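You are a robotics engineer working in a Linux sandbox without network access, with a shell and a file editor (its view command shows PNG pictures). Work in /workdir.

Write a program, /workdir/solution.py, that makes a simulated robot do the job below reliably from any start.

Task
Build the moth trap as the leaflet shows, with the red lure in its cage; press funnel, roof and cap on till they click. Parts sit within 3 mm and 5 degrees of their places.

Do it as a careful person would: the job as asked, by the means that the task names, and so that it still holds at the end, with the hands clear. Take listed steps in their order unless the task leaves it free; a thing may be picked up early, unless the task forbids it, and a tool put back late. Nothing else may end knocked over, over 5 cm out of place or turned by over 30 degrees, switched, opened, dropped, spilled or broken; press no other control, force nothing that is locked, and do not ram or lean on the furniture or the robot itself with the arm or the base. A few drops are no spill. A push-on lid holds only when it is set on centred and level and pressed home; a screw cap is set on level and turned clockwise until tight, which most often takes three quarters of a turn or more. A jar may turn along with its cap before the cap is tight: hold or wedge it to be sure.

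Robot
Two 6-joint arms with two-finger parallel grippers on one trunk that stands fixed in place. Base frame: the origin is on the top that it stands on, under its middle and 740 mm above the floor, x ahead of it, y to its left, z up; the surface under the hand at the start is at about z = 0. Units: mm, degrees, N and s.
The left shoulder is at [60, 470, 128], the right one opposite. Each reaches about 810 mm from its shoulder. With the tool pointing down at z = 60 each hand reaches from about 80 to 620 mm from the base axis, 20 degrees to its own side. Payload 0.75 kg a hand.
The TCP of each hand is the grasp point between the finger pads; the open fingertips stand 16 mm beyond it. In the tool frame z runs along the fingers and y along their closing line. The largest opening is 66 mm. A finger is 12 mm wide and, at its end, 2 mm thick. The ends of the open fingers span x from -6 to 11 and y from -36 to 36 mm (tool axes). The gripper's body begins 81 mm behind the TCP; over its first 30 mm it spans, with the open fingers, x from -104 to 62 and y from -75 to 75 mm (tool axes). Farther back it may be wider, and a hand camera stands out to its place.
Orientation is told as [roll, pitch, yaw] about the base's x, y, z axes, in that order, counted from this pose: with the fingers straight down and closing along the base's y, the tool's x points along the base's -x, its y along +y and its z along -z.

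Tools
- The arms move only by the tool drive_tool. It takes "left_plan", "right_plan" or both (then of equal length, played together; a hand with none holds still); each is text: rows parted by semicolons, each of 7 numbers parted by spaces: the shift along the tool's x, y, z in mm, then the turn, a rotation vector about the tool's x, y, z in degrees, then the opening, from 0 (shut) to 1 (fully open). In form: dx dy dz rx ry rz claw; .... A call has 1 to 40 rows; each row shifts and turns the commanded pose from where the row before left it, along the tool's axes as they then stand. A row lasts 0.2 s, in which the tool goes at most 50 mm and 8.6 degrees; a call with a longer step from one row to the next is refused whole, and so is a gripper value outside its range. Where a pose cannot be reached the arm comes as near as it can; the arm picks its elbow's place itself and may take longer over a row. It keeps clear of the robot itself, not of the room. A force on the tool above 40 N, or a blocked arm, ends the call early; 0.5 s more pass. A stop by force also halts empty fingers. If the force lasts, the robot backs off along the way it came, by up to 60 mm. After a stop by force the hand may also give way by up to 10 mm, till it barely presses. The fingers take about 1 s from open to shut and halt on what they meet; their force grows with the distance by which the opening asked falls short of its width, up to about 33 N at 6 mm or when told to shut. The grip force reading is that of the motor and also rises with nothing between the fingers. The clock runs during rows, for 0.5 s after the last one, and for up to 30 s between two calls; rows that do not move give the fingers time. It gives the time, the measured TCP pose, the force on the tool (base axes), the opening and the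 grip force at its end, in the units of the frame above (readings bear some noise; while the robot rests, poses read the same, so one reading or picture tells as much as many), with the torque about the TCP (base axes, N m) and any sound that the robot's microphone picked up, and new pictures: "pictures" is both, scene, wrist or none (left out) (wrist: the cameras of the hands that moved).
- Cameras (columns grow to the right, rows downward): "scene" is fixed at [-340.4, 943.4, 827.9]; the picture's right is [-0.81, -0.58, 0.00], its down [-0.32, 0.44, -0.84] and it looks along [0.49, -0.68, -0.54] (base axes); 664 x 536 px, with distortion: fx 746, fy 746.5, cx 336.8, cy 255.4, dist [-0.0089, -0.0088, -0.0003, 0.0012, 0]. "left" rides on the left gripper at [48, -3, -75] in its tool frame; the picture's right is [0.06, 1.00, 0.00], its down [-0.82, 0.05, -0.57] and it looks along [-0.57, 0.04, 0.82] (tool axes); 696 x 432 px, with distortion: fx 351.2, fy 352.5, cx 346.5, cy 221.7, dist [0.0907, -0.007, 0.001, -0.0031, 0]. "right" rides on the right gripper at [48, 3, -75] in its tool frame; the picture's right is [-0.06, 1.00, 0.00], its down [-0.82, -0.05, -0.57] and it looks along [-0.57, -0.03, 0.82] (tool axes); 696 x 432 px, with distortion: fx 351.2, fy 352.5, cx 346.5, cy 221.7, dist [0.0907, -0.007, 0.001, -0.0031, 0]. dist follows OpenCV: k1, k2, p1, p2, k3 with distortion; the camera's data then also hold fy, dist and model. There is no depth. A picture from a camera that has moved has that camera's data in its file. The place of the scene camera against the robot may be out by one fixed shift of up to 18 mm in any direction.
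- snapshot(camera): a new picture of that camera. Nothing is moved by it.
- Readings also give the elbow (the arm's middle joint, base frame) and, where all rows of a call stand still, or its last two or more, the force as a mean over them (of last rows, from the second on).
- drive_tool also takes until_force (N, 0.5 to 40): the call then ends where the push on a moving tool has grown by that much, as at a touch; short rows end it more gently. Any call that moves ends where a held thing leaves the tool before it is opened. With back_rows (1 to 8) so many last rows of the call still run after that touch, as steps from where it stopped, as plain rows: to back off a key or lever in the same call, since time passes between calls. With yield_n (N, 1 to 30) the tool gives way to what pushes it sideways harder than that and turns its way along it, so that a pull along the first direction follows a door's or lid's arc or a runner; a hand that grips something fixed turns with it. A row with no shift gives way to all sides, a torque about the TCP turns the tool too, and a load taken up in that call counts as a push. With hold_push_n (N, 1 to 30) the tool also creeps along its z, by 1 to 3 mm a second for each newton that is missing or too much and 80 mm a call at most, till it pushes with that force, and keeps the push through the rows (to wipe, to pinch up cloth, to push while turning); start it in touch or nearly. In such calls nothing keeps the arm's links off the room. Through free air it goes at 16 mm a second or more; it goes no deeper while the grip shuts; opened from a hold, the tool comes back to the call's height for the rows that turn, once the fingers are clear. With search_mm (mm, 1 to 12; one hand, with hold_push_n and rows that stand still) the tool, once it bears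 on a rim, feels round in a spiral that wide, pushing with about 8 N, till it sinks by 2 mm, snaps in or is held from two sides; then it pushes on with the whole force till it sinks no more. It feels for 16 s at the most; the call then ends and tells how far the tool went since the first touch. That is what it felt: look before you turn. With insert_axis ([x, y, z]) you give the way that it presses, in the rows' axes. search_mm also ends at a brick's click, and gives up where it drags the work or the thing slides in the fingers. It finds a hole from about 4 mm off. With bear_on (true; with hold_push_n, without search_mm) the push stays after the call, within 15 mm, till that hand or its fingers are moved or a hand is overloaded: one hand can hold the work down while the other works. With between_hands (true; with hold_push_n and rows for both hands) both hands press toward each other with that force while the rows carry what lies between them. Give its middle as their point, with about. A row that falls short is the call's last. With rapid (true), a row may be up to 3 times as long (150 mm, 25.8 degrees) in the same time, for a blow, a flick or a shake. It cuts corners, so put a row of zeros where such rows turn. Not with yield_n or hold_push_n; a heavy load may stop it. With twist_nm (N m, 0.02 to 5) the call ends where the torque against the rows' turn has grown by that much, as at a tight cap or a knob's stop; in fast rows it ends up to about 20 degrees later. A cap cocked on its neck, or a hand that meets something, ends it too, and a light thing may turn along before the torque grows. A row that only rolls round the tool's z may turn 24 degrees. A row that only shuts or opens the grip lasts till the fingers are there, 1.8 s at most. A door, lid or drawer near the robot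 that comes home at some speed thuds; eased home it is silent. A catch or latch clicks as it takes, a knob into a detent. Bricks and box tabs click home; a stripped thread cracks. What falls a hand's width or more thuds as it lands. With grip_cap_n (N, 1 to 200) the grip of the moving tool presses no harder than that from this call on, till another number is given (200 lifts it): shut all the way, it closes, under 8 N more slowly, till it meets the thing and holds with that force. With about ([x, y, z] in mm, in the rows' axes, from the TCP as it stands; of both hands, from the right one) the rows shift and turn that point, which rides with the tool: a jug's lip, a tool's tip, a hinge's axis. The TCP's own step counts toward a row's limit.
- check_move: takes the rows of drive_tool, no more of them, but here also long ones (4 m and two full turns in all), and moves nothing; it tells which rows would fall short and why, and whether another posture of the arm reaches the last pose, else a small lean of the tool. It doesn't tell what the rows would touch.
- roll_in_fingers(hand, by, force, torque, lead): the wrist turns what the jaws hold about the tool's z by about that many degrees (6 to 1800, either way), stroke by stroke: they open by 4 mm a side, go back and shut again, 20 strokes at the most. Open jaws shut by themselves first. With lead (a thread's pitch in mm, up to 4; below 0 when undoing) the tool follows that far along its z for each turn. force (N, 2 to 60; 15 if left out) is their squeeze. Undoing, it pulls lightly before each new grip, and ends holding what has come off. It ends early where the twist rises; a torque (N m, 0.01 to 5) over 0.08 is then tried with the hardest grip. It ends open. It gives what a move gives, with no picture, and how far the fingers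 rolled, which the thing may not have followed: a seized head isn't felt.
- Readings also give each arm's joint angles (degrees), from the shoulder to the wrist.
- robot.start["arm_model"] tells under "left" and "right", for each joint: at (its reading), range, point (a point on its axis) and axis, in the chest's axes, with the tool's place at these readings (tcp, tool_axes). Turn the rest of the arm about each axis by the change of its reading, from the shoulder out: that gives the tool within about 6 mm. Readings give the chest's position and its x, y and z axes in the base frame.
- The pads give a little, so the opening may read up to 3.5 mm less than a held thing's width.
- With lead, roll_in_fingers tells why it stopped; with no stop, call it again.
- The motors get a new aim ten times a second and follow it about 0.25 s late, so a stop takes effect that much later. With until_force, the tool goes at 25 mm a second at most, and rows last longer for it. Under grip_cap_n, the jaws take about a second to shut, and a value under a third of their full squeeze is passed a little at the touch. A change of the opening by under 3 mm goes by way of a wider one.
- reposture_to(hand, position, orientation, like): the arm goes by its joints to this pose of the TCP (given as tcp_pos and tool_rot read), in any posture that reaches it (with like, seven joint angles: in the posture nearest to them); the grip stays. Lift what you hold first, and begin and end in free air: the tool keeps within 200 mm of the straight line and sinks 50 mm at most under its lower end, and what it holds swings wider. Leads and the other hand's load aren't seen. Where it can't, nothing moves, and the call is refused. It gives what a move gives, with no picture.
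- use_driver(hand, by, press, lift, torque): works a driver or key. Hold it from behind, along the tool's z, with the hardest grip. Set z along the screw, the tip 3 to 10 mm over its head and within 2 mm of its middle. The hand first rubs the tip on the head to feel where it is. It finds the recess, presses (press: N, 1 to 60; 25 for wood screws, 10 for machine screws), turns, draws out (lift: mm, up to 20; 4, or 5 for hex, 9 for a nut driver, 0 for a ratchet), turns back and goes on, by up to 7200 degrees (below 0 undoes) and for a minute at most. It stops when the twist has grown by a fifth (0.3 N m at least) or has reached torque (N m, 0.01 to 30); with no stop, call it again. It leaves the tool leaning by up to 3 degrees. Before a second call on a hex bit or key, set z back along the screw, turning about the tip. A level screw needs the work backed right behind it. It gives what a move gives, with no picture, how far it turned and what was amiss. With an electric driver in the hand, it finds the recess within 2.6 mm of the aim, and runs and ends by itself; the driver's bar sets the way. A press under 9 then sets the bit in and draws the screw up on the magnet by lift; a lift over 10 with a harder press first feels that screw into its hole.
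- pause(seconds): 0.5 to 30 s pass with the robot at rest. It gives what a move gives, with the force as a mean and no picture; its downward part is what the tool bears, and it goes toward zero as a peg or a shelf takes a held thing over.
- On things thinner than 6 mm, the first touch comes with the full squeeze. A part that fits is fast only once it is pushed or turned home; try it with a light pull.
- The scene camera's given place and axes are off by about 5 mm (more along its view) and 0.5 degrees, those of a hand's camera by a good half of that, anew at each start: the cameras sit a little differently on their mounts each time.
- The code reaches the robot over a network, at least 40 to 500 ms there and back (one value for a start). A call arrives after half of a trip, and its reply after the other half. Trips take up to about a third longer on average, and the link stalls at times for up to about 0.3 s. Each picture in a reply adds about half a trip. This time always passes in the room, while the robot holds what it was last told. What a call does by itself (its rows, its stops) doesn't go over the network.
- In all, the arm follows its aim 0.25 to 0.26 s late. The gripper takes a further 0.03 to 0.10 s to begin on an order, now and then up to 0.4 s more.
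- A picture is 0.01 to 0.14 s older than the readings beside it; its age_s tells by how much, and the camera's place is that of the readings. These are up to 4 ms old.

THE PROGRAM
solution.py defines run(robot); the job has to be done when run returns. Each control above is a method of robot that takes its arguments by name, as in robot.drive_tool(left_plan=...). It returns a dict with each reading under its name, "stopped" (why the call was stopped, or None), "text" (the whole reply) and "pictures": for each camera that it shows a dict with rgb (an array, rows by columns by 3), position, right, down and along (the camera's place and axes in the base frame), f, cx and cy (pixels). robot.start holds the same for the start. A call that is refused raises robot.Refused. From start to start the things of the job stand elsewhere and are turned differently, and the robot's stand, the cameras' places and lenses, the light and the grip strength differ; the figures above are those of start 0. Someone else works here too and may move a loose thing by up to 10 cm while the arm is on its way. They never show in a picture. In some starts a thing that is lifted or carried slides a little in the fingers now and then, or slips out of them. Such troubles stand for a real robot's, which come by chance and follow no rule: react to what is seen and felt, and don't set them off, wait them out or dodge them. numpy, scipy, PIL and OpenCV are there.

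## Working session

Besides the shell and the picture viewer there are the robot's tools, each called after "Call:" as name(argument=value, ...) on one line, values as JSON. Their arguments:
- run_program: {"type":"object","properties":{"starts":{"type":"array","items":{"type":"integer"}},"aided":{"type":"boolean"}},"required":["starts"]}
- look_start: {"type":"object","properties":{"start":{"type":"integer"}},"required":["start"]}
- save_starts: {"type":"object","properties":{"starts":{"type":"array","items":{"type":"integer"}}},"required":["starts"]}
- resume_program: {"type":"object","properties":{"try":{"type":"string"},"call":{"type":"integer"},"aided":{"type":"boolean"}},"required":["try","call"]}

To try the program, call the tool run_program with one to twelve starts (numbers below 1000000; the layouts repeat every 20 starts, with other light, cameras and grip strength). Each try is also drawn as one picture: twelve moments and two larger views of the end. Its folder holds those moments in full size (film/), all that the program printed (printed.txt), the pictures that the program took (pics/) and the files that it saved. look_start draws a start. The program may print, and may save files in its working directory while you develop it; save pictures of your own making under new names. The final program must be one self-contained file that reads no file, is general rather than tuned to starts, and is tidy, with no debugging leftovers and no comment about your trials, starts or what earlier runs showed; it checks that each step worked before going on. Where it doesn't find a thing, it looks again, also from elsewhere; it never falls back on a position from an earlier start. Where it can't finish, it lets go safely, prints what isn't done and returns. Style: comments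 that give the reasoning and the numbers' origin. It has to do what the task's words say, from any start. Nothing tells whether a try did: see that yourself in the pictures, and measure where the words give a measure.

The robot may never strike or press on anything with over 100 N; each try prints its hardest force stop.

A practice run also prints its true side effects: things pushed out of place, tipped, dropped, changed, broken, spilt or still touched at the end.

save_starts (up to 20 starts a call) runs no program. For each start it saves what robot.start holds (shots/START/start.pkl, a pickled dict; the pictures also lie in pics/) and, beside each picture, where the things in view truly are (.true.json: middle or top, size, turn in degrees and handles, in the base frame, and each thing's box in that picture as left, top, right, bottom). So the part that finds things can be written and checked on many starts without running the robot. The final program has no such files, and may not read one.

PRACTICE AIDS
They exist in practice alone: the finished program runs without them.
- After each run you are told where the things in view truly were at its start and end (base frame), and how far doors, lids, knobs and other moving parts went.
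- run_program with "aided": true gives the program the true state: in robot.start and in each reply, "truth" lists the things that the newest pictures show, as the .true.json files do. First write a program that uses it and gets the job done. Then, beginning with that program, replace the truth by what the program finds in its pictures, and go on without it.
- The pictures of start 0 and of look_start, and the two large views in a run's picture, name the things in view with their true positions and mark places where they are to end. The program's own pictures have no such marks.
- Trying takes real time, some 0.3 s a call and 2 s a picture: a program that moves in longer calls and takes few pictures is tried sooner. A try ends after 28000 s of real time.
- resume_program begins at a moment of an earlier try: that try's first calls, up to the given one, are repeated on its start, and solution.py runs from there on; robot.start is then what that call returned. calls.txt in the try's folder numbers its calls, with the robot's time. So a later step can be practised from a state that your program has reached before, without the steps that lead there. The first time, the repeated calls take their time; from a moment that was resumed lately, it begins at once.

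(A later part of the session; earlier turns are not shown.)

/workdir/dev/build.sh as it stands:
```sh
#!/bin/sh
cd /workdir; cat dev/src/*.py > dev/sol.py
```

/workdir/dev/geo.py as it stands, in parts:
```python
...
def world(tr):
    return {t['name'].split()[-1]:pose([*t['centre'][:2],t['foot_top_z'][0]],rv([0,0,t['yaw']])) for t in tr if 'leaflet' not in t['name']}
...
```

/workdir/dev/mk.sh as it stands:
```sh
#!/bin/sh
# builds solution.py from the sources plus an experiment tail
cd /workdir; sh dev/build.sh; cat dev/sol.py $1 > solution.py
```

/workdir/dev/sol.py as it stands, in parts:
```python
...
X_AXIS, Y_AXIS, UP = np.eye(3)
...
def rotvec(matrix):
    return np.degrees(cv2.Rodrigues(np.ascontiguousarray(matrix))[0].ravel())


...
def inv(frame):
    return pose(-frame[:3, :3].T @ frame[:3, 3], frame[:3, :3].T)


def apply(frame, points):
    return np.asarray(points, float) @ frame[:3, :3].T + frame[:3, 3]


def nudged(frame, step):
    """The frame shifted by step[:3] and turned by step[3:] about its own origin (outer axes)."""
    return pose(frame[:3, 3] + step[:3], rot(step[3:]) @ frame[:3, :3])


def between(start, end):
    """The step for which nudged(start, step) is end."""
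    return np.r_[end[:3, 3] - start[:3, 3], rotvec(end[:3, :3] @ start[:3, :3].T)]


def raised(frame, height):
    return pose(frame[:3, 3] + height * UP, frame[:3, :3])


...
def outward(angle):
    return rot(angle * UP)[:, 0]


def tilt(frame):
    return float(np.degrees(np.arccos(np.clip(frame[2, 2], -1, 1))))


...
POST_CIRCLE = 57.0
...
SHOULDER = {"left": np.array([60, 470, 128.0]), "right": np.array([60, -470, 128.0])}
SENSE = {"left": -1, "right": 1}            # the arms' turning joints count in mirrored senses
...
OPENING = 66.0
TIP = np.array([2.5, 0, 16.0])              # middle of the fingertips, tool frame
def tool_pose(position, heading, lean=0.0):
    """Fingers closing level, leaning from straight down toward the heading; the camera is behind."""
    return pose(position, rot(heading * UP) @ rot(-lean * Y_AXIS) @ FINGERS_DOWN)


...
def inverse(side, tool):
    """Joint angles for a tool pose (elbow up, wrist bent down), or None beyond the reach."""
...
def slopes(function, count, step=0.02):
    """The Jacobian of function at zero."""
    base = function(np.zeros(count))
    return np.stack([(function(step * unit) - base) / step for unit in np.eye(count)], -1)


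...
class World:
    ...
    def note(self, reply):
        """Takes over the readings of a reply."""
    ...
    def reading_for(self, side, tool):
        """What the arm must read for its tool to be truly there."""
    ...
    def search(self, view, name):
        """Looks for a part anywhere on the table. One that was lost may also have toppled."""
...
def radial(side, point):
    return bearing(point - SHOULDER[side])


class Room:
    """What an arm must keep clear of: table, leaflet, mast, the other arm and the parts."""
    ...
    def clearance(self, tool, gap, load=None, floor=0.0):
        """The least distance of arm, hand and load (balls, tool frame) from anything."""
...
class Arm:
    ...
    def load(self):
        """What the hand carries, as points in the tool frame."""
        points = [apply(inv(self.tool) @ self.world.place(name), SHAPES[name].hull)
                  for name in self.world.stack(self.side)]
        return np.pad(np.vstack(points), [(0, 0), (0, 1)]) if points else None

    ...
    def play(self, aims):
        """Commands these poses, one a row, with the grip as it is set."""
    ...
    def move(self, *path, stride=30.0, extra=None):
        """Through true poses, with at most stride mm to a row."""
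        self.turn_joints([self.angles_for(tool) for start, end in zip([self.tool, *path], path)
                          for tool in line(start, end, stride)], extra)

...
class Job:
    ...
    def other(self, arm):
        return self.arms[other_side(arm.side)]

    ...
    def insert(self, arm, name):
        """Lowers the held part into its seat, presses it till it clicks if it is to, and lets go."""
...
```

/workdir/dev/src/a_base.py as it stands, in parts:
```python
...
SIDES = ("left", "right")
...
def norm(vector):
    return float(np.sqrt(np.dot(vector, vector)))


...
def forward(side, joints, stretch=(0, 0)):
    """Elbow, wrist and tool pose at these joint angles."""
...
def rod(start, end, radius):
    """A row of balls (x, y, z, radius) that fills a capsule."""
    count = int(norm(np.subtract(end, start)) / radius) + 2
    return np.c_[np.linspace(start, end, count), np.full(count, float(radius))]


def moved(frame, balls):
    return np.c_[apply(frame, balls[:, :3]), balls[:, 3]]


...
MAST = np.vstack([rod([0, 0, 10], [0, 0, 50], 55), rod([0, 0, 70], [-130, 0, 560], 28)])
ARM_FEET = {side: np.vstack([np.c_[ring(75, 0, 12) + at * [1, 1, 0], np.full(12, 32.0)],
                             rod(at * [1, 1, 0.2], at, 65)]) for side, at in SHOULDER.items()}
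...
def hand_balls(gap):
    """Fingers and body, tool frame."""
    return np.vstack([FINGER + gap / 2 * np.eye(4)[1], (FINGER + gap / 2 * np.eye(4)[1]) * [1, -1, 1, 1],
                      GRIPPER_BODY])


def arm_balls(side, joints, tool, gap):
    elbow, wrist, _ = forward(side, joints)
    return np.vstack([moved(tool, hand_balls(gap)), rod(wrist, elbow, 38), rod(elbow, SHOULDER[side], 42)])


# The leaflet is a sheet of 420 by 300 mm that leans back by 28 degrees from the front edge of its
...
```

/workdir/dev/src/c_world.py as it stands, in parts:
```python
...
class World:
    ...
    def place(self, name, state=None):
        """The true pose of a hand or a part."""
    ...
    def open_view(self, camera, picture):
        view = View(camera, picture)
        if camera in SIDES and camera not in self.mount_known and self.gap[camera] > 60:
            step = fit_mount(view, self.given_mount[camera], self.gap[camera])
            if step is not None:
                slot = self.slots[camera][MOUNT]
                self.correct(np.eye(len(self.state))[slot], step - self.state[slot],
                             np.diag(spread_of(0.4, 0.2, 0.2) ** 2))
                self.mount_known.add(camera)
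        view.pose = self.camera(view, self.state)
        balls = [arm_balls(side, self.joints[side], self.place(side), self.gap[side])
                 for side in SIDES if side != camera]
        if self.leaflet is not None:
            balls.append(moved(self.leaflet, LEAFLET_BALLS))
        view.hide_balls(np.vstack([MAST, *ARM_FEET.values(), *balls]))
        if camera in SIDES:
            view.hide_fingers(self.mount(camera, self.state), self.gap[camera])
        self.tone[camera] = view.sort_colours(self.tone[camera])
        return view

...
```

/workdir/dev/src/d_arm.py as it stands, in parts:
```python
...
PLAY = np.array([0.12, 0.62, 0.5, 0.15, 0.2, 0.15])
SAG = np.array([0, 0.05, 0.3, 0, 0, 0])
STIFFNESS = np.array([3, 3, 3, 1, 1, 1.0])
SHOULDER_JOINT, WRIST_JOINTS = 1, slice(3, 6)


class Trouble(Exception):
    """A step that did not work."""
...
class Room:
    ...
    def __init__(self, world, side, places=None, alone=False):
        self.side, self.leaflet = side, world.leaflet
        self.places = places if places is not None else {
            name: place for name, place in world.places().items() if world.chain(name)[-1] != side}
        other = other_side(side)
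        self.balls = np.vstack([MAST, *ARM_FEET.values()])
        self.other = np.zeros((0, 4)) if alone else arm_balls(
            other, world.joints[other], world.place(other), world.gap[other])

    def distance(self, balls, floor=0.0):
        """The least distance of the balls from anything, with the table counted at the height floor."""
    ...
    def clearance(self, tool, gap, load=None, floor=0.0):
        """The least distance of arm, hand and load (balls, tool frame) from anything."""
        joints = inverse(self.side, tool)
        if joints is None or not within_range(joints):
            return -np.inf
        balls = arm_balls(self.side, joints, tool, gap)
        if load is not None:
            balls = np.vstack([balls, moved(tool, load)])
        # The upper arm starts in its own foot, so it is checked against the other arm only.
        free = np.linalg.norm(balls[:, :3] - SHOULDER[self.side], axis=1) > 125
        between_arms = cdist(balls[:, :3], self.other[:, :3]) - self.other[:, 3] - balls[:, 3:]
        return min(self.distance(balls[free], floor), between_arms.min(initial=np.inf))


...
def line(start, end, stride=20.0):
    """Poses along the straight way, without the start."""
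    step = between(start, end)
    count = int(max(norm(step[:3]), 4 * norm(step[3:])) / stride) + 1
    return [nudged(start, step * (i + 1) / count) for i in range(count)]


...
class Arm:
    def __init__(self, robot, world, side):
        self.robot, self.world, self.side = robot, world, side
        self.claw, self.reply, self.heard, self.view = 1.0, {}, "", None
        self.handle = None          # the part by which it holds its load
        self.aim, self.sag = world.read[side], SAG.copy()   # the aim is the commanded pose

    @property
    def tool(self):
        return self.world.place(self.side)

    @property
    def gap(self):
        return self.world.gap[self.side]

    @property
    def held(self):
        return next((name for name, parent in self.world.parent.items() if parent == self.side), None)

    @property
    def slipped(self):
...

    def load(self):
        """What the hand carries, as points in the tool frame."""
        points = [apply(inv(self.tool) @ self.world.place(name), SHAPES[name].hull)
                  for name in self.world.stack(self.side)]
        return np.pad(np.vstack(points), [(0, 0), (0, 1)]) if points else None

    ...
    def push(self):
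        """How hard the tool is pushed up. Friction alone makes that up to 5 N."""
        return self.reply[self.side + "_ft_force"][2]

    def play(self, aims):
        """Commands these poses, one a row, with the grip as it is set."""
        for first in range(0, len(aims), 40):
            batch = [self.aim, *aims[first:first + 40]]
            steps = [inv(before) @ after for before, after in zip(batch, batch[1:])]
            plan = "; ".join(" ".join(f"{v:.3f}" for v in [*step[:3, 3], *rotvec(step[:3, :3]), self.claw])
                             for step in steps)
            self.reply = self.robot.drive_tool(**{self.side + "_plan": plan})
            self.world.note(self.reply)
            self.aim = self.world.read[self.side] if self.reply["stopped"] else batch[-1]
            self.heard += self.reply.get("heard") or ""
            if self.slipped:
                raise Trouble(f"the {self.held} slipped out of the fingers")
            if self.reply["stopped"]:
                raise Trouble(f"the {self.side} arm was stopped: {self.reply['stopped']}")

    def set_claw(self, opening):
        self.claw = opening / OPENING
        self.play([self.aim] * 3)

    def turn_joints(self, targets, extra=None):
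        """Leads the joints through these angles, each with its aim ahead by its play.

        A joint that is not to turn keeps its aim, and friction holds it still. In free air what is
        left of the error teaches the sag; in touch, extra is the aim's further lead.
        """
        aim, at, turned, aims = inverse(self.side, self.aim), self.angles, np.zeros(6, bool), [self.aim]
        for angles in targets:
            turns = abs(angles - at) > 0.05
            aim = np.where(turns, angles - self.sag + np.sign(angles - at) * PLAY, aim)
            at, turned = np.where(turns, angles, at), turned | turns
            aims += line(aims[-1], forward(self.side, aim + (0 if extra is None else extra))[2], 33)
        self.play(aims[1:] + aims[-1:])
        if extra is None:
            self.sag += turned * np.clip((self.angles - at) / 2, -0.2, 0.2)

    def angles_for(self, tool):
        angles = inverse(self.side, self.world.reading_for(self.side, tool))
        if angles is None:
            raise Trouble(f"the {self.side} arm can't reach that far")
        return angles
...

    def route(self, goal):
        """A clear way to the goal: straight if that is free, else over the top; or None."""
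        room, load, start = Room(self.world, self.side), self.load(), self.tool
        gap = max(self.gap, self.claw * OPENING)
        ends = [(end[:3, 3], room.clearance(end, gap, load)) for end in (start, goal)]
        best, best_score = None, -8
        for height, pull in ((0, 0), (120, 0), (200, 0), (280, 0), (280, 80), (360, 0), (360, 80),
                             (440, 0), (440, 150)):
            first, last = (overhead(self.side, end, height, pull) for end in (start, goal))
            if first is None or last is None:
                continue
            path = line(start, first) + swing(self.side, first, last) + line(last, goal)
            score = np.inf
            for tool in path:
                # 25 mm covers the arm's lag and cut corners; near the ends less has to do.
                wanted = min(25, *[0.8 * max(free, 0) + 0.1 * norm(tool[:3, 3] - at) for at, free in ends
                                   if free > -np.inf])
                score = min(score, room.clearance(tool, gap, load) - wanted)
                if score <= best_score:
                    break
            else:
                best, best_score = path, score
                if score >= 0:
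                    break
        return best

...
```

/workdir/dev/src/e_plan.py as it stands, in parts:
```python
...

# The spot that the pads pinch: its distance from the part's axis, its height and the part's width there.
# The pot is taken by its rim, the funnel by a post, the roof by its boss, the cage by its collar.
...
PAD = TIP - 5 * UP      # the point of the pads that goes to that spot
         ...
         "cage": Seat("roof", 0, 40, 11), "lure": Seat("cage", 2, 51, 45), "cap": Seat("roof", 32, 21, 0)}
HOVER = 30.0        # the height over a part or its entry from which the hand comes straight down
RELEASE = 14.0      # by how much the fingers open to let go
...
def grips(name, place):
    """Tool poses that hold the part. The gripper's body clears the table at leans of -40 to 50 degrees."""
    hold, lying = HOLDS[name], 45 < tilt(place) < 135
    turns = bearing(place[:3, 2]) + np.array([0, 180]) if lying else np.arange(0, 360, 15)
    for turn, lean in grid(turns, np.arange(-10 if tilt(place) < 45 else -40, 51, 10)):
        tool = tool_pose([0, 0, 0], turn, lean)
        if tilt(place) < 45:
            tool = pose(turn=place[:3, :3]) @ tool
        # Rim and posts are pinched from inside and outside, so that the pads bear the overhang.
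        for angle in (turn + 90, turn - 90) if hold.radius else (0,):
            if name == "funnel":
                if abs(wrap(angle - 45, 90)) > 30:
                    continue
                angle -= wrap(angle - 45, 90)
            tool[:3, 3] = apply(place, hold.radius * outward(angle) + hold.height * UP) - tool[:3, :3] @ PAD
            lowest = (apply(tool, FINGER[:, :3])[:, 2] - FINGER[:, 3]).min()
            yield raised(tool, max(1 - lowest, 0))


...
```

```bash
cd /workdir; cat > dev/x6.py <<'EOF'


def run(robot):
    import pickle
    np.set_printoptions(precision=1,suppress=True,linewidth=200)
    w=World(robot.start);log=[]
    def rows(poses):
        steps=[inv(a)@b for a,b in zip(poses,poses[1:])]
        return "; ".join(" ".join(f"{v:.3f}" for v in [*s[:3,3],*rotvec(s[:3,:3]),1]) for s in steps)
    s='left';first=True
    for az in (-20,-57,-90):
      for h in (-60,-30,0,30,60):
        for l in (-10,0,20,40):
            P=[tool_pose(SHOULDER[s]*[1,1,0]+r*outward(az)+17*UP,az+h,l) for r in range(330,120,-10)]
            r=robot.check_move(left_plan=rows([w.read[s],raised(P[0],100)]+P))
            if first: print({k:v for k,v in r.items() if k!='pictures'});first=False
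            log.append((az,h,l,P,r['text']))
    pickle.dump(log,open('log.pkl','wb'))
EOF
sh dev/mk.sh dev/x6.py
```

```text
(no output)
```

Call:
run_program(starts=[3], aided=true)

```text
start 3: the program ran to its end; ended at 8 s after 60 calls; force stops 0; side effects: none; picture: runs/017_start3/film.png
truly, at the start (base frame, mm): trap pot middle [103.0, 143.0, 53.0], turned -11.0 degrees; lure cage middle [377.0, 104.0, 27.0], turned 26.0 degrees; moth lure middle [351.0, -56.0, 11.0], turned -100.0 degrees; trap funnel middle [323.0, 359.0, 44.0], turned -77.0 degrees; trap roof middle [393.0, -280.0, 20.0], turned 132.0 degrees; trap cap middle [278.0, 2.0, 13.0], turned -3.0 degrees; trap leaflet middle [598.0, 362.0, 133.0], turned -92.0 degrees
truly, at the end (base frame, mm): trap pot middle [103.0, 143.0, 53.0], turned -11.0 degrees; lure cage middle [377.0, 104.0, 27.0], turned 26.0 degrees; moth lure middle [351.0, -56.0, 11.0], turned -100.0 degrees; trap funnel middle [323.0, 359.0, 44.0], turned -77.0 degrees; trap roof middle [393.0, -280.0, 20.0], turned 132.0 degrees; trap cap middle [278.0, 2.0, 13.0], turned -3.0 degrees; trap leaflet middle [598.0, 362.0, 133.0], turned -92.0 degrees
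{'stopped': None, 'text': "left hand would fall short: row 18, 19, 20, 21, 22 (row 18: the arm would meet the robot's body; short by 5.0 mm and 0.0 degrees; no clear posture reaches the last pose from here)", 'left hand would fall short': "row 18, 19, 20, 21, 22 (row 18: the arm would meet the robot's body; short by 5.0 mm and 0.0 degrees; no clear posture reaches the last pose from here)", 'truth': [{'name': 'trap pot', 'centre': [103.0, 143.0, 53.0], 'size': [130.0, 130.0, 105.0], 'yaw': -11.0, 'tilt': 0, 'foot_top_z': [0.0, 105.0]}, {'name': 'lure cage', 'centre': [377.0, 104.0, 27.0], 'size': [31.0, 31.0, 53.0], 'yaw': 26.0, 'tilt': 0, 'foot_top_z': [0.0, 53.0]}, {'name': 'moth lure', 'centre': [351.0, -56.0, 11.0], 'size': [13.0, 13.0, 22.0], 'yaw': -100.0, 'tilt': 0, 'foot_top_z': [0.0, 22.0]}, {'name': 'trap funnel', 'centre': [323.0, 359.0, 44.0], 'size': [130.0, 130.0, 87.0], 'yaw': -77.0, 'tilt': 0, 'foot_top_z': [0.0, 87.0]}, {'name': 'trap roof', 'centre': [393.0, -280.0, 20.0], 'size': [156.0, 156.0, 40.0], 'yaw': 132.0, 'tilt': 0, 'foot_top_z': [0.0, 40.0]}, {'name': 'trap cap', 'centre': [278.0, 2.0, 13.0], 'size': [42.0, 42.0, 26.0], 'yaw': -3.0, 'tilt': 0, 'foot_top_z': [0.0, 27.0]}, {'name': 'trap leaflet', 'centre': [598.0, 362.0, 133.0], 'size': [420.0, 193.0, 265.0], 'yaw': -92.0, 'tilt': 0, 'foot_top_z': [0.0, 265.0]}]}
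```

```bash
cd /workdir; export OMP_NUM_THREADS=1; cat > dev/t19.py <<'EOF'
import pickle,sys,re,numpy as np
sys.path.insert(0,'dev');from sol import *
np.set_printoptions(precision=0,suppress=True,linewidth=200)
L=pickle.load(open('runs/017_start3/log.pkl','rb'))
class W: leaflet=None
room=Room(W,'left',{},alone=True)
for az,h,l,P,t in L:
    m=re.search(r'row (\d+): ([^;]*);',t)
    mine=[room.clearance(p,66,floor=-50) for p in P]
    k=next((i for i,c in enumerate(mine) if c<3),None)
    if m:
        i=int(m.group(1))-2;q=inverse('left',P[i])
        print(az,h,l,'r',330-10*i,m.group(2)[-22:],q,'mine',round(mine[i],0),None if k is None else 330-10*k)
    else: print(az,h,l,'ok','mine',None if k is None else 330-10*k)
EOF
python dev/t19.py
```

```text
-20 -60 -10 r 170  meet the robot's body [ 29. -14. 151. -10.  50. -44.] mine 26.0 140
-20 -60 0 r 170  meet the robot's body [ 20. -19. 154.  -0.  44. -60.] mine 24.0 140
-20 -60 20 r 190  meet the robot's body [  -1.  -17.  156.   31.   42. -104.] mine 37.0 140
-20 -60 40 r 200  meet the robot's body [ -19.   -6.  157.   54.   52. -142.] mine 25.0 150
-20 -30 -10 r 140  meet the robot's body [ 26. -18. 155.  -5.  53. -21.] mine 9.0 130
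-20 -30 0 r 150  meet the robot's body [ 20. -23. 158.  -0.  46. -30.] mine 18.0 130
-20 -30 20 r 170  meet the robot's body [  3. -29. 165.  27.  34. -68.] mine 22.0 130
-20 -30 40 r 210  meet the robot's body [ -13.  -16.  168.   79.   36. -132.] mine 15.0 170
-20 0 -10 ok mine None
-20 0 0 r 130  meet the robot's body [ 20. -29. 161.  -0.  47.   0.] mine 18.0 None
-20 0 20 r 190  meet the robot's body [ 20. -28. 164.   0.  24.  -0.] mine 31.0 130
-20 0 40 r 210  meet the robot's body None mine -inf 330
-20 30 -10 r 140  meet the robot's body [ 14. -18. 155.   5.  53.  21.] mine 10.0 130
-20 30 0 r 140  meet the robot's body [ 20. -26. 160.  -0.  46.  30.] mine 10.0 130
-20 30 20 r 180  meet the robot's body [ 36. -27. 163. -27.  32.  68.] mine 32.0 130
-20 30 40 r 200  meet the robot's body [ 56. -18. 169. -76.  37. 132.] mine 20.0 170
-20 60 -10 r 160  meet the robot's body [ 10. -16. 153.  10.  50.  43.] mine 21.0 130
-20 60 0 r 170  meet the robot's body [ 20. -19. 154.  -0.  44.  60.] mine 29.0 130
-20 60 20 r 190  meet the robot's body [ 41. -17. 156. -31.  42. 104.] mine 37.0 140
-20 60 40 r 210  meet the robot's body [ 57.  -4. 155. -55.  51. 141.] mine 32.0 150
-57 -60 -10 r 160  meet the robot's body [ 67. -16. 153. -10.  50. -43.] mine 16.0 140
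-57 -60 0 r 160  meet the robot's body [ 57. -21. 156.  -0.  45. -60.] mine 15.0 140
-57 -60 20 r 190  meet the robot's body [  36.  -17.  156.   31.   42. -104.] mine 35.0 140
-57 -60 40 r 200  meet the robot's body [  18.   -6.  157.   54.   52. -142.] mine 23.0 150
-57 -30 -10 r 130  meet the robot's body [ 63. -20. 156.  -5.  53. -20.] mine 3.0 130
-57 -30 0 r 140  meet the robot's body [ 57. -26. 160.  -0.  46. -30.] mine 12.0 None
-57 -30 20 r 180  meet the robot's body [ 41. -27. 163.  27.  32. -68.] mine 32.0 130
-57 -30 40 r 190  meet the robot's body [  18.  -20.  170.   73.   39. -132.] mine 21.0 170
-57 0 -10 ok mine None
-57 0 0 r 130  meet the robot's body [ 57. -29. 161.  -0.  47.   0.] mine 20.0 None
-57 0 20 r 190  meet the robot's body [ 57. -28. 164.   0.  24.  -0.] mine 31.0 130
-57 0 40 r 200  meet the robot's body None mine -inf 330
-57 30 -10 r 140  meet the robot's body [ 51. -18. 155.   5.  53.  21.] mine 14.0 None
-57 30 0 r 160  meet the robot's body [ 57. -21. 156.  -0.  45.  30.] mine 32.0 None
-57 30 20 r 170  meet the robot's body [ 74. -29. 165. -27.  34.  68.] mine 22.0 130
-57 30 40 r 200  meet the robot's body [ 93. -18. 169. -76.  37. 132.] mine 20.0 170
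-57 60 -10 r 160  meet the robot's body [ 47. -16. 153.  10.  50.  43.] mine 17.0 140
-57 60 0 r 170  meet the robot's body [ 57. -19. 154.  -0.  44.  60.] mine 25.0 140
-57 60 20 r 190  meet the robot's body [ 78. -17. 156. -31.  42. 104.] mine 35.0 140
-57 60 40 r 190  meet the robot's body [ 99.  -7. 158. -53.  52. 143.] mine 25.0 160
-90 -60 -10 r 160  meet the robot's body [100. -16. 153. -10.  50. -43.] mine 16.0 330
-90 -60 0 r 160  meet the robot's body [ 90. -21. 156.  -0.  45. -60.] mine 15.0 140
-90 -60 20 r 180  meet the robot's body [  68.  -19.  158.   30.   42. -105.] mine 27.0 140
-90 -60 40 r 190  meet the robot's body [  48.   -7.  158.   53.   52. -143.] mine 26.0 160
-90 -30 -10 r 140  meet the robot's body [ 96. -18. 155.  -5.  53. -21.] mine 13.0 330
-90 -30 0 r 150  meet the robot's body [ 90. -23. 158.  -0.  46. -30.] mine 22.0 None
-90 -30 20 r 170  meet the robot's body [ 73. -29. 165.  27.  34. -68.] mine 22.0 None
-90 -30 40 r 200  meet the robot's body [  54.  -18.  169.   76.   37. -132.] mine 20.0 170
-90 0 -10 ok mine 330
-90 0 0 r 150  meet the robot's body [ 90. -23. 158.  -0.  46.  -0.] mine 41.0 None
-90 0 20 r 190  meet the robot's body [ 90. -28. 164.  -0.  24.  -0.] mine 31.0 130
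-90 0 40 r 200  meet the robot's body None mine -inf 330
-90 30 -10 r 130  meet the robot's body [ 84. -20. 156.   5.  53.  20.] mine 5.0 None
-90 30 0 r 150  meet the robot's body [ 90. -23. 158.  -0.  46.  30.] mine 22.0 None
-90 30 20 r 180  meet the robot's body [106. -27. 163. -27.  32.  68.] mine 32.0 None
-90 30 40 r 190  meet the robot's body [129. -20. 170. -73.  39. 132.] mine 21.0 170
-90 60 -10 r 150  meet the robot's body [ 80. -18. 155.  10.  50.  43.] mine 7.0 140
-90 60 0 r 160  meet the robot's body [ 90. -21. 156.  -0.  45.  60.] mine 15.0 140
-90 60 20 r 180  meet the robot's body [112. -19. 158. -30.  42. 105.] mine 27.0 140
-90 60 40 r 200  meet the robot's body [129.  -6. 157. -54.  52. 142.] mine 23.0 160
```

```bash
cd /workdir; cat > dev/x6.py <<'EOF'


def run(robot):
    np.set_printoptions(precision=1,suppress=True,linewidth=200)
    job=Job(robot);w=job.world;s='left';arm=job.arms[s]
    spot=np.array([170,300.])
    g=tool_pose([*spot,17],radial(s,np.r_[spot,0])-40*SENSE[s]*1,25)
    arm.claw=0.1;arm.move(raised(g,250),raised(g,60))
    for i in range(6):
        aim=nudged(arm.aim,np.array([0,0,-10,0,0,0.]));arm.play([aim,aim])
        print(between(arm.aim,w.read[s]),[k for k in arm.reply if not k.startswith(('left_','right_'))])
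    print(arm.reply['text'][:900])
    print({k:v for k,v in arm.reply.items() if not k.startswith(('left_','right_')) and k not in ('text','truth')})
    for i in range(2):
        aim=nudged(arm.aim,np.array([0,0,30,0,0,0.]));arm.play([aim,aim])
        print(between(arm.aim,w.read[s]),[k for k in arm.reply if not k.startswith(('left_','right_'))])
EOF
sh dev/mk.sh dev/x6.py
```

```text
(no output)
```

Call:
run_program(starts=[3])

```text
start 3: the program ran to its end; ended at 12 s after 9 calls; force stops 0; side effects: none; picture: runs/018_start3/film.png
truly, at the start (base frame, mm): trap pot middle [103.0, 143.0, 53.0], turned -11.0 degrees; lure cage middle [377.0, 104.0, 27.0], turned 26.0 degrees; moth lure middle [351.0, -56.0, 11.0], turned -100.0 degrees; trap funnel middle [323.0, 359.0, 44.0], turned -77.0 degrees; trap roof middle [393.0, -280.0, 20.0], turned 132.0 degrees; trap cap middle [278.0, 2.0, 13.0], turned -3.0 degrees; trap leaflet middle [598.0, 362.0, 133.0], turned -92.0 degrees
truly, at the end (base frame, mm): trap pot middle [103.0, 143.0, 53.0], turned -11.0 degrees; lure cage middle [377.0, 104.0, 27.0], turned 26.0 degrees; moth lure middle [351.0, -56.0, 11.0], turned -100.0 degrees; trap funnel middle [323.0, 359.0, 44.0], turned -77.0 degrees; trap roof middle [393.0, -280.0, 20.0], turned 132.0 degrees; trap cap middle [278.0, 2.0, 13.0], turned -3.0 degrees; trap leaflet middle [598.0, 362.0, 133.0], turned -92.0 degrees
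[ 1.4 -1.6  4.2 -0.9 -0.6 -0. ] ['stopped', 'text', 'time_s', "left joints allow a turn about the tool's z of", 'chest position', 'chest axes', 'pictures']
[ 1.5 -1.8  3.7 -0.9 -0.6  0.1] ['stopped', 'text', 'time_s', "left joints allow a turn about the tool's z of", 'chest position', 'chest axes', 'pictures']
[ 1.8 -2.1  3.1 -1.  -0.6  0.1] ['stopped', 'text', 'time_s', "left joints allow a turn about the tool's z of", 'chest position', 'chest axes', 'pictures']
[ 1.3 -2.3  3.4 -0.9 -0.7  0.1] ['stopped', 'text', 'time_s', "left joints allow a turn about the tool's z of", 'chest position', 'chest axes', 'pictures']
[ 1.5 -3.3  3.8 -0.9 -0.7 -0. ] ['stopped', 'text', 'time_s', "left joints allow a turn about the tool's z of", 'chest position', 'chest axes', 'pictures']
[ 1.6 -4.3  3.1 -0.9 -0.7  0.2] ['stopped', 'text', 'time_s', "left joints allow a turn about the tool's z of", 'chest position', 'chest axes', 'pictures']
time_s: 10.2
left_tcp_pos: [171.2, 296.4, 17.4]
left_tool_rot: [-0.2, -25.7, -17.0]
left_ft_force: [-4.3, 3.6, 10.3]
left_moment: [0.19, 0.06, 0.09]
left_finger_gap: 6.9
left_finger_force: 1.1
left_joint angles: [79.0, -18.2, 0.0, 159.5, -43.4, 33.6, 97.6]
left_elbow: [51.7, 504.1, 432.5]
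right_tcp_pos: [327.6, -129.6, 249.2]
right_tool_rot: [-0.7, 0.8, 0.3]
right_ft_force: [-0.7, -0.5, -1.4]
right_moment: [0.03, -0.03, 0.0]
right_finger_gap: 66.0
right_finger_force: 0.1
right_joint angles: [51.7, 16.2, 0.0, 64.4, 0.2, 100.5, 51.4]
right_elbow: [147.2, -359.8, 399.6]
left joints allow a turn about the tool's z of: [110.0, 0.0]
chest position: [-0.1, -0.1, 128.0]
chest axes: [[1.0, 0.0, 0.0], [0.0, 1.0, 0.0001], [0.0, -0.0001, 1.0]]
{'stopped': None, 'time_s': 10.2, "left joints allow a turn about the tool's z of": [110.0, 0.0], 'chest position': [-0.1, -0.1, 128.0], 'chest axes': [[1.0, 0.0, 0.0], [0.0, 1.0, 0.0001], [0.0, -0.0001, 1.0]], 'pictures': {}}
[ 0.   1.3 -2.9  0.2 -0.4  0. ] ['stopped', 'text', 'time_s', "left joints allow a turn about the tool's z of", 'chest position', 'chest axes', 'pictures']
[ 1.1  1.5 -4.   0.2 -0.4 -0.1] ['stopped', 'text', 'time_s', "left joints allow a turn about the tool's z of", 'chest position', 'chest axes', 'pictures']
```

```bash
cd /workdir; sed -i 's/spot=np.array(\[170,300.\])/spot=np.array([164,308.])/; s/print(arm.reply\[.text.\]\[:900\])/print(arm.reply["text"][-420:])/' dev/x6.py; sh dev/mk.sh dev/x6.py
```

```text
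(no output)
```

Call:
run_program(starts=[3], aided=true)

```text
start 3: the program ran to its end; ended at 12 s after 9 calls; force stops 0; side effects: none; picture: runs/019_start3/film.png
truly, at the start (base frame, mm): trap pot middle [103.0, 143.0, 53.0], turned -11.0 degrees; lure cage middle [377.0, 104.0, 27.0], turned 26.0 degrees; moth lure middle [351.0, -56.0, 11.0], turned -100.0 degrees; trap funnel middle [323.0, 359.0, 44.0], turned -77.0 degrees; trap roof middle [393.0, -280.0, 20.0], turned 132.0 degrees; trap cap middle [278.0, 2.0, 13.0], turned -3.0 degrees; trap leaflet middle [598.0, 362.0, 133.0], turned -92.0 degrees
truly, at the end (base frame, mm): trap pot middle [103.0, 143.0, 53.0], turned -11.0 degrees; lure cage middle [377.0, 104.0, 27.0], turned 26.0 degrees; moth lure middle [351.0, -56.0, 11.0], turned -100.0 degrees; trap funnel middle [323.0, 359.0, 44.0], turned -77.0 degrees; trap roof middle [393.0, -280.0, 20.0], turned 132.0 degrees; trap cap middle [278.0, 2.0, 13.0], turned -3.0 degrees; trap leaflet middle [598.0, 362.0, 133.0], turned -92.0 degrees
[ 1.7 -0.9  3.2 -0.9 -0.5  0.3] ['stopped', 'text', 'time_s', "left joints allow a turn about the tool's z of", 'chest position', 'chest axes', 'truth', 'pictures']
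[ 1.7 -1.9  3.2 -0.9 -0.4  0.4] ['stopped', 'text', 'time_s', "left joints allow a turn about the tool's z of", 'chest position', 'chest axes', 'truth', 'pictures']
[ 2.1 -2.1  3.1 -0.9 -0.6  0.5] ['stopped', 'text', 'time_s', "left joints allow a turn about the tool's z of", 'chest position', 'chest axes', 'truth', 'pictures']
[ 1.7 -2.5  3.3 -1.  -0.5  0.5] ['stopped', 'text', 'time_s', "left joints allow a turn about the tool's z of", 'chest position', 'chest axes', 'truth', 'pictures']
[ 1.8 -3.3  3.4 -1.  -0.5  0.4] ['stopped', 'text', 'time_s', "left joints allow a turn about the tool's z of", 'chest position', 'chest axes', 'truth', 'pictures']
[ 1.8 -3.1 11.6 -0.9 -0.6  0.4] ['stopped', 'text', 'time_s', 'left hand out of reach, approached as far as the arm can', "left joints allow a turn about the tool's z of", 'chest position', 'chest axes', 'truth', 'pictures']
29.6, 249.2]
right_tool_rot: [-0.7, 0.8, 0.3]
right_ft_force: [-0.4, -1.2, -1.2]
right_moment: [0.04, -0.04, 0.01]
right_finger_gap: 66.0
right_finger_force: 0.1
right_joint angles: [51.7, 16.2, 0.0, 64.4, 0.2, 100.5, 51.4]
right_elbow: [147.3, -359.6, 400.2]
left joints allow a turn about the tool's z of: [100.0, 0.0]
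chest position: [-0.1, -0.1, 128.0]
chest axes: [[1.0, 0.0, 0.0], [0.0, 1.0, 0.0], [0.0, 0.0, 1.0]]
{'stopped': None, 'time_s': 10.2, 'left hand out of reach, approached as far as the arm can': "row 1 (row 1: the arm would meet the robot's body; short by 10.0 mm and 0.0 degrees)", "left joints allow a turn about the tool's z of": [100.0, 0.0], 'chest position': [-0.1, -0.1, 128.0], 'chest axes': [[1.0, 0.0, 0.0], [0.0, 1.0, 0.0], [0.0, 0.0, 1.0]], 'pictures': {}}
[ 0.8  2.2  6.6  0.  -0.3  0.3] ['stopped', 'text', 'time_s', "left joints allow a turn about the tool's z of", 'chest position', 'chest axes', 'truth', 'pictures']
[ 1.2  2.   6.   0.  -0.3  0.1] ['stopped', 'text', 'time_s', "left joints allow a turn about the tool's z of", 'chest position', 'chest axes', 'truth', 'pictures']
```

```bash
cd /workdir; grep -h '^ *! ' runs/013_start*/log.txt | grep -v snap | cut -c1-200; grep -n -B4 -A3 ' g 3[0-5]\.' runs/013_start7/moves.txt | head -24 | cut -c1-170; grep -n -B3 -A1 'thud' runs/013_start5/moves.txt | cut -c1-170 | head -20
```

```text
! c197 t373 stopped in row 17 (right hand): the held thing left the tool thud right [322.1, -200.7, 291.3] 0.0
! c260 t460 stopped in row 4 (right hand): the held thing left the tool None right [316.4, -252.3, 60.2] 0.1
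201-c259 t434 r 2 [-0.6  1.4 -0.5] at [297.4  53.9 238.5] [  2.8 -32.7  73.3] F [ 0.7  0.7 -0.9] g 40.7 23.1  
202-c260 t435 r 2 [ 0.3  0.9 -1.2] at [297.5  54.1 238.7] [  2.7 -32.7  73.4] F [ 0.  -0.6 -0.4] g 40.7 23.4  
203-c261 t436 r 2 [ 0.2  0.7 -1.3] at [297.2  54.6 239.3] [  2.7 -32.9  73.4] F [-2.6 -3.8 -2.7] g 40.7 22.8  
204-c262 t437 r 3 [-0.4 -0.2 24.9] at [296.7  54.2 267.8] [  2.7 -33.3  73.5] F [-2.9 -4.7 -2.8] g 40.5 22.5  
205:c263 t439 r 4 [  0.9   0.9 -10. ] at [297.1  56.7 260.8] [  2.7 -33.5  73.7] F [-0.1 -1.4 -0.6] g 33.0 22.0  
206-c264 t440 r 3 [0. 0. 0.] at [296.9  56.3 260.3] [  2.7 -33.3  73.7] F [-0.8 -2.7 -1.4] g 65.4 0.1  
207-c265 t442 r 3 [-0.4  0.  30. ] at [296.2  54.7 287.3] [  2.6 -33.1  73.8] F [-2.3 -5.6 -2.2] g 65.4 0.0  
208-c267 t445 l 11 [-40.9 140.   51.1] at [188.2 324.8 339.9] [ -4.  -21.  -51.9] F [ 0.1 -1.  -2. ] g 66.1 0.0  
154-c192 t364 r 2 [-0.1 -0.7 -1.2] at [ 321.1 -250.6   36.9] [  0.5 -18.3  32.7] F [-0.1  1.3  0.9] g 66.2 0.1  
155-c194 t366 r 3 [0. 0. 0.] at [ 321.1 -250.8   36.7] [  0.4 -18.3  32.7] F [-1.1 -0.4  5.3] g 40.6 32.9  
156-c195 t368 r 4 [ 0.7  0.3 31.5] at [ 318.  -253.7   59.4] [  0.2 -16.9  32.7] F [-0.2  0.5 -3. ] g 40.4 32.8  
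157:c197 t373 r 30 [  4.5 252.  197.7] at [ 322.1 -200.7  291.3] [  0.5 -17.   43.6] F [2.1 1.4 1.6] g 0.0 17.1 thud 
158-c198 t375 r 3 [0. 0. 0.] at [ 321.7 -200.6  290.6] [  0.5 -17.   43.6] F [2.2 2.  0.8] g 66.1 0.0  
```

```bash
cd /workdir; export OMP_NUM_THREADS=1; python - <<'EOF'
import re
p='dev/src/a_base.py';s=open(p).read()
s=s.replace('''def arm_balls(side, joints, tool, gap):
    elbow, wrist, _ = forward(side, joints)
    return np.vstack([moved(tool, hand_balls(gap)), rod(wrist, elbow, 38), rod(elbow, SHOULDER[side], 42)])
''','''def arm_balls(side, joints, tool, gap):
    """Hand, forearm and upper arm."""
    elbow, wrist, _ = forward(side, joints)
    return [moved(tool, hand_balls(gap)), rod(wrist, elbow, 38), rod(elbow, SHOULDER[side], 42)]
''')
open(p,'w').write(s)
p='dev/src/c_world.py';s=open(p).read()
s=s.replace('''        balls = [arm_balls(side, self.joints[side], self.place(side), self.gap[side])
                 for side in SIDES if side != camera]
''','''        balls = [link for side in SIDES if side != camera
                 for link in arm_balls(side, self.joints[side], self.place(side), self.gap[side])]
''')
open(p,'w').write(s)
p='dev/src/d_arm.py';s=open(p).read()
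s=s.replace("STIFFNESS = np.array([3, 3, 3, 1, 1, 1.0])","STIFFNESS = np.array([5, 5.5, 5, 2, 2, 2])")
s=s.replace('''        self.balls = np.vstack([MAST, *ARM_FEET.values()])
        self.other = np.zeros((0, 4)) if alone else arm_balls(
            other, world.joints[other], world.place(other), world.gap[other])
''','''        # By check_move, an arm gives its own foot a berth that is some 35 mm wider.
        self.balls = np.vstack([MAST, *ARM_FEET.values(), [*SHOULDER[side], 103]])
        self.other = np.zeros((0, 4)) if alone else np.vstack(arm_balls(
            other, world.joints[other], world.place(other), world.gap[other]))
''')
s=s.replace('''        balls = arm_balls(self.side, joints, tool, gap)
        if load is not None:
            balls = np.vstack([balls, moved(tool, load)])
        # The upper arm starts in its own foot, so it is checked against the other arm only.
        free = np.linalg.norm(balls[:, :3] - SHOULDER[self.side], axis=1) > 125
        between_arms = cdist(balls[:, :3], self.other[:, :3]) - self.other[:, 3] - balls[:, 3:]
        return min(self.distance(balls[free], floor), between_arms.min(initial=np.inf))
''','''        links = [moved(tool, load)] if load is not None else []
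        links += arm_balls(self.side, joints, tool, gap)
        balls = np.vstack(links)
        between_arms = cdist(balls[:, :3], self.other[:, :3]) - self.other[:, 3] - balls[:, 3:]
        # The upper arm starts in its own foot, so it is checked against the other arm only.
        return min(self.distance(np.vstack(links[:-1]), floor), between_arms.min(initial=np.inf))
''')
open(p,'w').write(s)
EOF
sh dev/build.sh; python dev/t19.py | awk '{print $1,$2,$3,$5,$(NF-1),$NF}' | paste - - - ; python - <<'EOF'
import pickle,sys,numpy as np
np.set_printoptions(precision=1,suppress=True,linewidth=200)
for r in ('016_start8',):
    L=pickle.load(open(f'/workdir/runs/{r}/log.pkl','rb'))
    for e in L: print(e['k'],e['read'][:3,3]+e['read'][:3,:3]@[2.5,0,16],e['F'])
EOF
```

```text
-20 -60 -10 170 -15.0 180	-20 -60 0 170 -23.0 190	-20 -60 20 190 -14.0 200
-20 -60 40 200 -3.0 200	-20 -30 -10 140 -26.0 170	-20 -30 0 150 -34.0 180
-20 -30 20 170 -53.0 220	-20 -30 40 210 -27.0 240	-20 0 -10 mine mine 150
-20 0 0 130 -34.0 160	-20 0 20 190 -15.0 200	-20 0 40 210 -inf 330
-20 30 -10 140 -26.0 170	-20 30 0 140 -43.0 180	-20 30 20 180 -43.0 220
-20 30 40 200 -36.0 240	-20 60 -10 160 -25.0 180	-20 60 0 170 -23.0 190
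-20 60 20 190 -14.0 200	-20 60 40 210 6.0 200	-57 -60 -10 160 -25.0 180
-57 -60 0 160 -33.0 190	-57 -60 20 190 -14.0 200	-57 -60 40 200 -3.0 200
-57 -30 -10 130 -35.0 170	-57 -30 0 140 -43.0 180	-57 -30 20 180 -43.0 220
-57 -30 40 190 -44.0 240	-57 0 -10 mine mine 150	-57 0 0 130 -34.0 160
-57 0 20 190 -15.0 200	-57 0 40 200 -inf 330	-57 30 -10 140 -26.0 170
-57 30 0 160 -24.0 180	-57 30 20 170 -53.0 220	-57 30 40 200 -36.0 240
-57 60 -10 160 -25.0 180	-57 60 0 170 -23.0 190	-57 60 20 190 -14.0 200
-57 60 40 190 -12.0 200	-90 -60 -10 160 -25.0 330	-90 -60 0 160 -33.0 190
-90 -60 20 180 -23.0 200	-90 -60 40 190 -12.0 200	-90 -30 -10 140 -26.0 330
-90 -30 0 150 -34.0 180	-90 -30 20 170 -53.0 220	-90 -30 40 200 -36.0 240
-90 0 -10 mine mine 330	-90 0 0 150 -14.0 160	-90 0 20 190 -15.0 200
-90 0 40 200 -inf 330	-90 30 -10 130 -35.0 170	-90 30 0 150 -34.0 180
-90 30 20 180 -43.0 220	-90 30 40 190 -44.0 240	-90 60 -10 150 -35.0 180
-90 60 0 160 -33.0 190	-90 60 20 180 -23.0 200	-90 60 40 200 -3.0 200
('left', 0, 15) [333.2 157.3   2.8] [-0.2, -0.7, 2.2]
('left', 0, 15) [333.2 157.    1.4] [-1.2, 2.8, 6.7]
('left', 0, 15) [333.2 157.    1.3] [-5.3, 7.1, 18.1]
('left', 0, 15) [333.2 157.    1.3] [-7.5, 9.7, 21.6]
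('left', 0, 0) [349.1 280.4   2.4] [-0.3, 0.9, 2.0]
('left', 0, 0) [349.  280.3  -0.1] [-0.7, 0.4, 6.4]
('left', 0, 0) [349.  280.3  -0.2] [-3.9, 2.9, 15.7]
('left', 0, 0) [349.  280.3  -0.3] [-7.3, 4.2, 24.1]
('right', 0, 15) [ 148.3 -103.8    3.2] [-0.3, -5.8, 14.5]
('right', 0, 15) [ 148.3 -103.9    3.1] [-2.9, -12.7, 25.3]
('right', 50, 40) [ 146.5 -112.5   -1.6] [-0.9, 1.3, -0.9]
('right', 50, 40) [ 146.6 -112.7   -2. ] [-0.4, 0.3, 1.7]
('right', 50, 40) [ 146.7 -112.4   -4.2] [0.6, -0.4, 1.8]
('right', 50, 40) [ 147.  -112.3   -4.8] [-1.3, -6.7, 12.4]
('right', 50, 40) [ 147.3 -112.3   -4.9] [-1.1, -13.6, 21.2]
('right', -40, 25) [429.5 -99.1   5.8] [-2.9, -0.6, 8.3]
('right', -40, 25) [429.5 -98.8   5.8] [-5.6, -2.8, 11.6]
('right', -40, 25) [429.8 -98.4   5.6] [-7.9, -5.2, 17.7]
('right', -40, 25) [429.7 -98.3   5.5] [-10.3, -8.0, 20.5]
('right', 0, 0) [ 431.9 -107.1   -1. ] [-0.2, 0.7, 2.2]
('right', 0, 0) [ 431.9 -107.1   -1.5] [-1.0, -0.2, 8.2]
('right', 0, 0) [ 431.9 -107.2   -1.7] [-0.1, -1.6, 13.9]
('right', 0, 0) [ 431.9 -107.1   -1.7] [-3.4, -2.3, 16.2]
('right', 0, 0) [ 431.9 -107.2   -1.7] [-5.5, -7.5, 20.6]
```

```bash
cd /workdir; export OMP_NUM_THREADS=1; python - <<'EOF'
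p='dev/src/d_arm.py';s=open(p).read()
s=s.replace("[*SHOULDER[side], 103]","[*SHOULDER[side], 98]").replace("some 35 mm wider","some 30 mm wider")
a=s.index("    @property\n    def slipped(self):");b=s.index("    def load(self):")
s=s[:a]+'''    @property
    def slipped(self):
        """The thinnest hold, the pot's rim, keeps the fingers 4 mm apart."""
        return self.held is not None and self.gap < 1.5

'''+s[b:]
a=s.index("    def play(self, aims):");b=s.index("    def route(self, goal):")
s=s[:a]+'''    def play(self, aims):
        """Commands these poses, one a row, with the grip as it is set."""
        for first in range(0, len(aims), 40):
            batch = [self.aim, *aims[first:first + 40]]
            steps = [inv(before) @ after for before, after in zip(batch, batch[1:])]
            plan = "; ".join(" ".join(f"{v:.3f}" for v in [*step[:3, 3], *rotvec(step[:3, :3]), self.claw])
                             for step in steps)
            self.reply = self.robot.drive_tool(**{self.side + "_plan": plan})
            self.world.note(self.reply)
            self.heard += self.reply.get("heard") or ""
            halted = self.reply["stopped"] or "out of reach" in self.reply["text"] and "out of reach"
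            self.aim = self.world.read[self.side] if halted else batch[-1]
            if self.slipped:
                raise Trouble(f"the {self.held} slipped out of the fingers")
            if halted:
                raise Trouble(f"the {self.side} arm was stopped ({halted})")

    def set_claw(self, opening):
        self.claw = opening / OPENING
        self.play([self.aim] * 3)

    def turn_joints(self, targets, lead=None):
        """Takes the joints through these angles, each with its aim ahead by its play.

        A joint that is not to turn keeps its aim, and friction holds it still; but with a further
        lead all are aimed anew. Returns by how much the turned joints missed.
        """
        at, turned, aims = self.angles, np.zeros(6, bool), [self.aim]
        aim = inverse(self.side, self.aim) if lead is None else at - self.sag
        for angles in targets:
            turns = abs(angles - at) > 0.05
            aim = np.where(turns, angles - self.sag + np.sign(angles - at) * PLAY, aim)
            at, turned = np.where(turns, angles, at), turned | turns
            aims += line(aims[-1], forward(self.side, aim if lead is None else aim + lead)[2], 33)
        self.play(aims[1:] + aims[-1:])
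        return turned * (self.angles - at)

    def turn_freely(self, targets):
        """The same in free air, where a miss teaches the sag. Up to 0.3 degrees of it is chance."""
        miss = self.turn_joints(targets)
        if self.push < TOUCH:
            self.sag += np.sign(miss) * np.maximum(np.minimum(abs(miss) / 2, 0.2), abs(miss) - 0.5)

    def way(self, path, stride):
        """Joint angles through these true poses, at most stride mm apart."""
        angles = [inverse(self.side, self.world.reading_for(self.side, tool))
                  for start, end in zip([self.tool, *path], path) for tool in line(start, end, stride)]
        if any(row is None for row in angles):
            raise Trouble(f"the {self.side} arm can't reach that far")
        return angles

    def move(self, *path):
        self.turn_freely(self.way(path, 22 if self.held else 30))

    def rise(self, height):
        """Straight up; with no height it only takes the push off."""
        self.turn_joints(self.way([raised(self.tool, max(height, 0))], 12), lead=0)

    def settle(self, goal, tolerance):
        """Straight to a pose near by, and again while it is off. Tells whether it got near."""
        for _ in range(4):
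            self.turn_freely(self.way([goal], 8))
            off = between(self.tool, goal)
            if max(norm(off[:2]), abs(off[2]) / 1.5, norm(off[3:])) < tolerance or self.push > TOUCH + 2:
                break
        print("   settle", _, off, self.push)  # DEV
        return norm(off[:3]) < tolerance + 3

    def levers(self, points):
        """How these points of the tool move for a degree of each joint: point, direction, joint."""
        angles = self.angles
        return slopes(lambda step: apply(forward(self.side, angles + step)[2], points), 6)

    def take_aim(self, goal, points, tolerance):
        """From just above a pose, trims the wrist till a dip will bring the tool's points onto it.

        Each joint sticks and then slips by some 0.3 degrees. That is 2.5 mm for the long links but
        only 1 mm for the wrist, so a few tries with the wrist alone land within half of that.
        """
        for attempt in range(14):
            error, levers = apply(goal, points) - apply(self.tool, points), self.levers(points)
            # The dip's arc will take up the height and so shift the points a little.
            arc = levers[:, :2, SHOULDER_JOINT] / levers[:, 2:, SHOULDER_JOINT].mean()
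            miss = error[:, :2] - arc * error[:, 2].mean()
            if np.linalg.norm(miss, axis=1).max() < tolerance * (1 + attempt / 12):
                break
            if error[:, 2].max() > -1.5 or abs(miss).max() > 4:
                self.settle(raised(goal, POISE), 2)
                continue
            effect = (levers[:, :2] - arc[..., None] * levers[:, 2].mean(0))[..., WRIST_JOINTS].reshape(-1, 3)
            angles = self.angles
            angles[WRIST_JOINTS] += np.linalg.solve(effect.T @ effect + 0.3 * np.eye(3), effect.T @ miss.ravel())
            self.turn_freely([angles])
        print("   aim", attempt, np.linalg.norm(miss, axis=1).max().round(2), error[:, 2].mean().round(1))  # DEV

    def dip(self, height):
        """Down to that height by the shoulder alone, whose jerks are nearly upright and so do no harm."""
        angles, lever = self.angles, self.levers(np.zeros((1, 3)))[0, 2, SHOULDER_JOINT]
        step = np.eye(6)[SHOULDER_JOINT] * min(height - self.tool[2, 3], 0) / lever
        self.turn_joints([angles + step / 2, angles + step])

    def press(self, goal, point, force):
        """Toward the goal, bearing straight down with this much more force at a point of the tool."""
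        torques = -force * self.levers(point[None])[0, 2] * np.degrees(1e-3)
        self.turn_joints(self.way([goal], 4), lead=torques / STIFFNESS)

'''+s[b:]
s=s.replace('''SHOULDER_JOINT, WRIST_JOINTS = 1, slice(3, 6)
''','''SHOULDER_JOINT, WRIST_JOINTS = 1, slice(3, 6)
TOUCH = 7.0     # N; friction alone makes the upward force read up to 5
POISE = 5.0     # the height from which a part is aimed at its opening
''')
s=s.replace('''        """How hard the tool is pushed up. Friction alone makes that up to 5 N."""''','''        """How hard the tool is pushed up."""''')
open(p,'w').write(s)

p='dev/src/e_plan.py';s=open(p).read()
a=s.index("# The spot that the pads pinch");b=s.index("HOVER = 30.0")
s=s[:a]+'''# The spot that the pads pinch: its distance from the part's axis, its height and the part's width there;
# and how far the fingertips reach past it. The pot is taken by its rim, the funnel by a post, the roof
# by its boss and the cage by its collar.
Hold = namedtuple("Hold", "radius height width depth")
HOLDS = {"pot": Hold(63, 98, 4.4, 10), "funnel": Hold(POST_CIRCLE, 58, 12, 10), "roof": Hold(0, 26.5, 42, 5),
         "cage": Hold(0, 41, 31, 11), "lure": Hold(0, 18, 13, 5), "cap": Hold(0, 17, 42, 9)}

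# In the leaflet's order: what a part sits on and how high; how far above that it enters its tight fit;
# and how far above that it is let go, as the fingers can't follow. Parts that click go all the way.
Seat = namedtuple("Seat", "base height entry release")
SEATS = {"funnel": Seat("pot", 97, 8, 0), "roof": Seat("funnel", 78, 9.5, 0),
         "cage": Seat("roof", 0, 40, 16), "lure": Seat("cage", 2, 51, 46), "cap": Seat("roof", 32, 10, 0)}
'''+s[b:]
s=s.replace('''    hold, lying = HOLDS[name], 45 < tilt(place) < 135
''','''    hold, lying = HOLDS[name], 45 < tilt(place) < 135
    pad = TIP - hold.depth * UP
''').replace("- tool[:3, :3] @ PAD","- tool[:3, :3] @ pad")
open(p,'w').write(s)
EOF
sh dev/build.sh; cat dev/t14.py
```

```text
from viz import *
import json,glob,sys,time
def layout(s):
    st=pickle.load(open(f'shots/{s}/start.pkl','rb'));T={}
    for f in glob.glob(f'shots/{s}/pics/*.true.json'): T.update({tname(t):t for t in json.load(open(f))['things']})
    w=World(st)
    if 'leaflet' in T:
        L=T['leaflet'];w.leaflet=pose([L['centre'][0],L['centre'][1],0],rot((L['yaw']+90)*UP))@pose([-96.5,0,0])
    return w,{n:pose([*T[n]['centre'][:2],0],rot(T[n]['yaw']*UP)) for n in SHAPES if n in T}
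if __name__=='__main__':
  for s in eval(sys.argv[1]):
    w,P=layout(s);t=time.time();out=[];Q=dict(P)
    for n in SEATS:
        if n not in Q: out.append(n+' ?');Q[n]=None
        else:
            g=plan_fitting(w,n,{k:v for k,v in Q.items() if v is not None});out.append(f'{n} {g.side[0]}{g.cost:.1f}' if g else n+' NONE')
        Q[n]=Q[SEATS[n].base]@pose(SEATS[n].height*UP)
    g=best_grasp(w,'pot',P,lambda *a:0)
    print(s,P['pot'][:2,3],f'pot {g.side[0]}{g.cost:.1f}' if g else 'pot NONE',*out,f'{time.time()-t:.1f}s')
```

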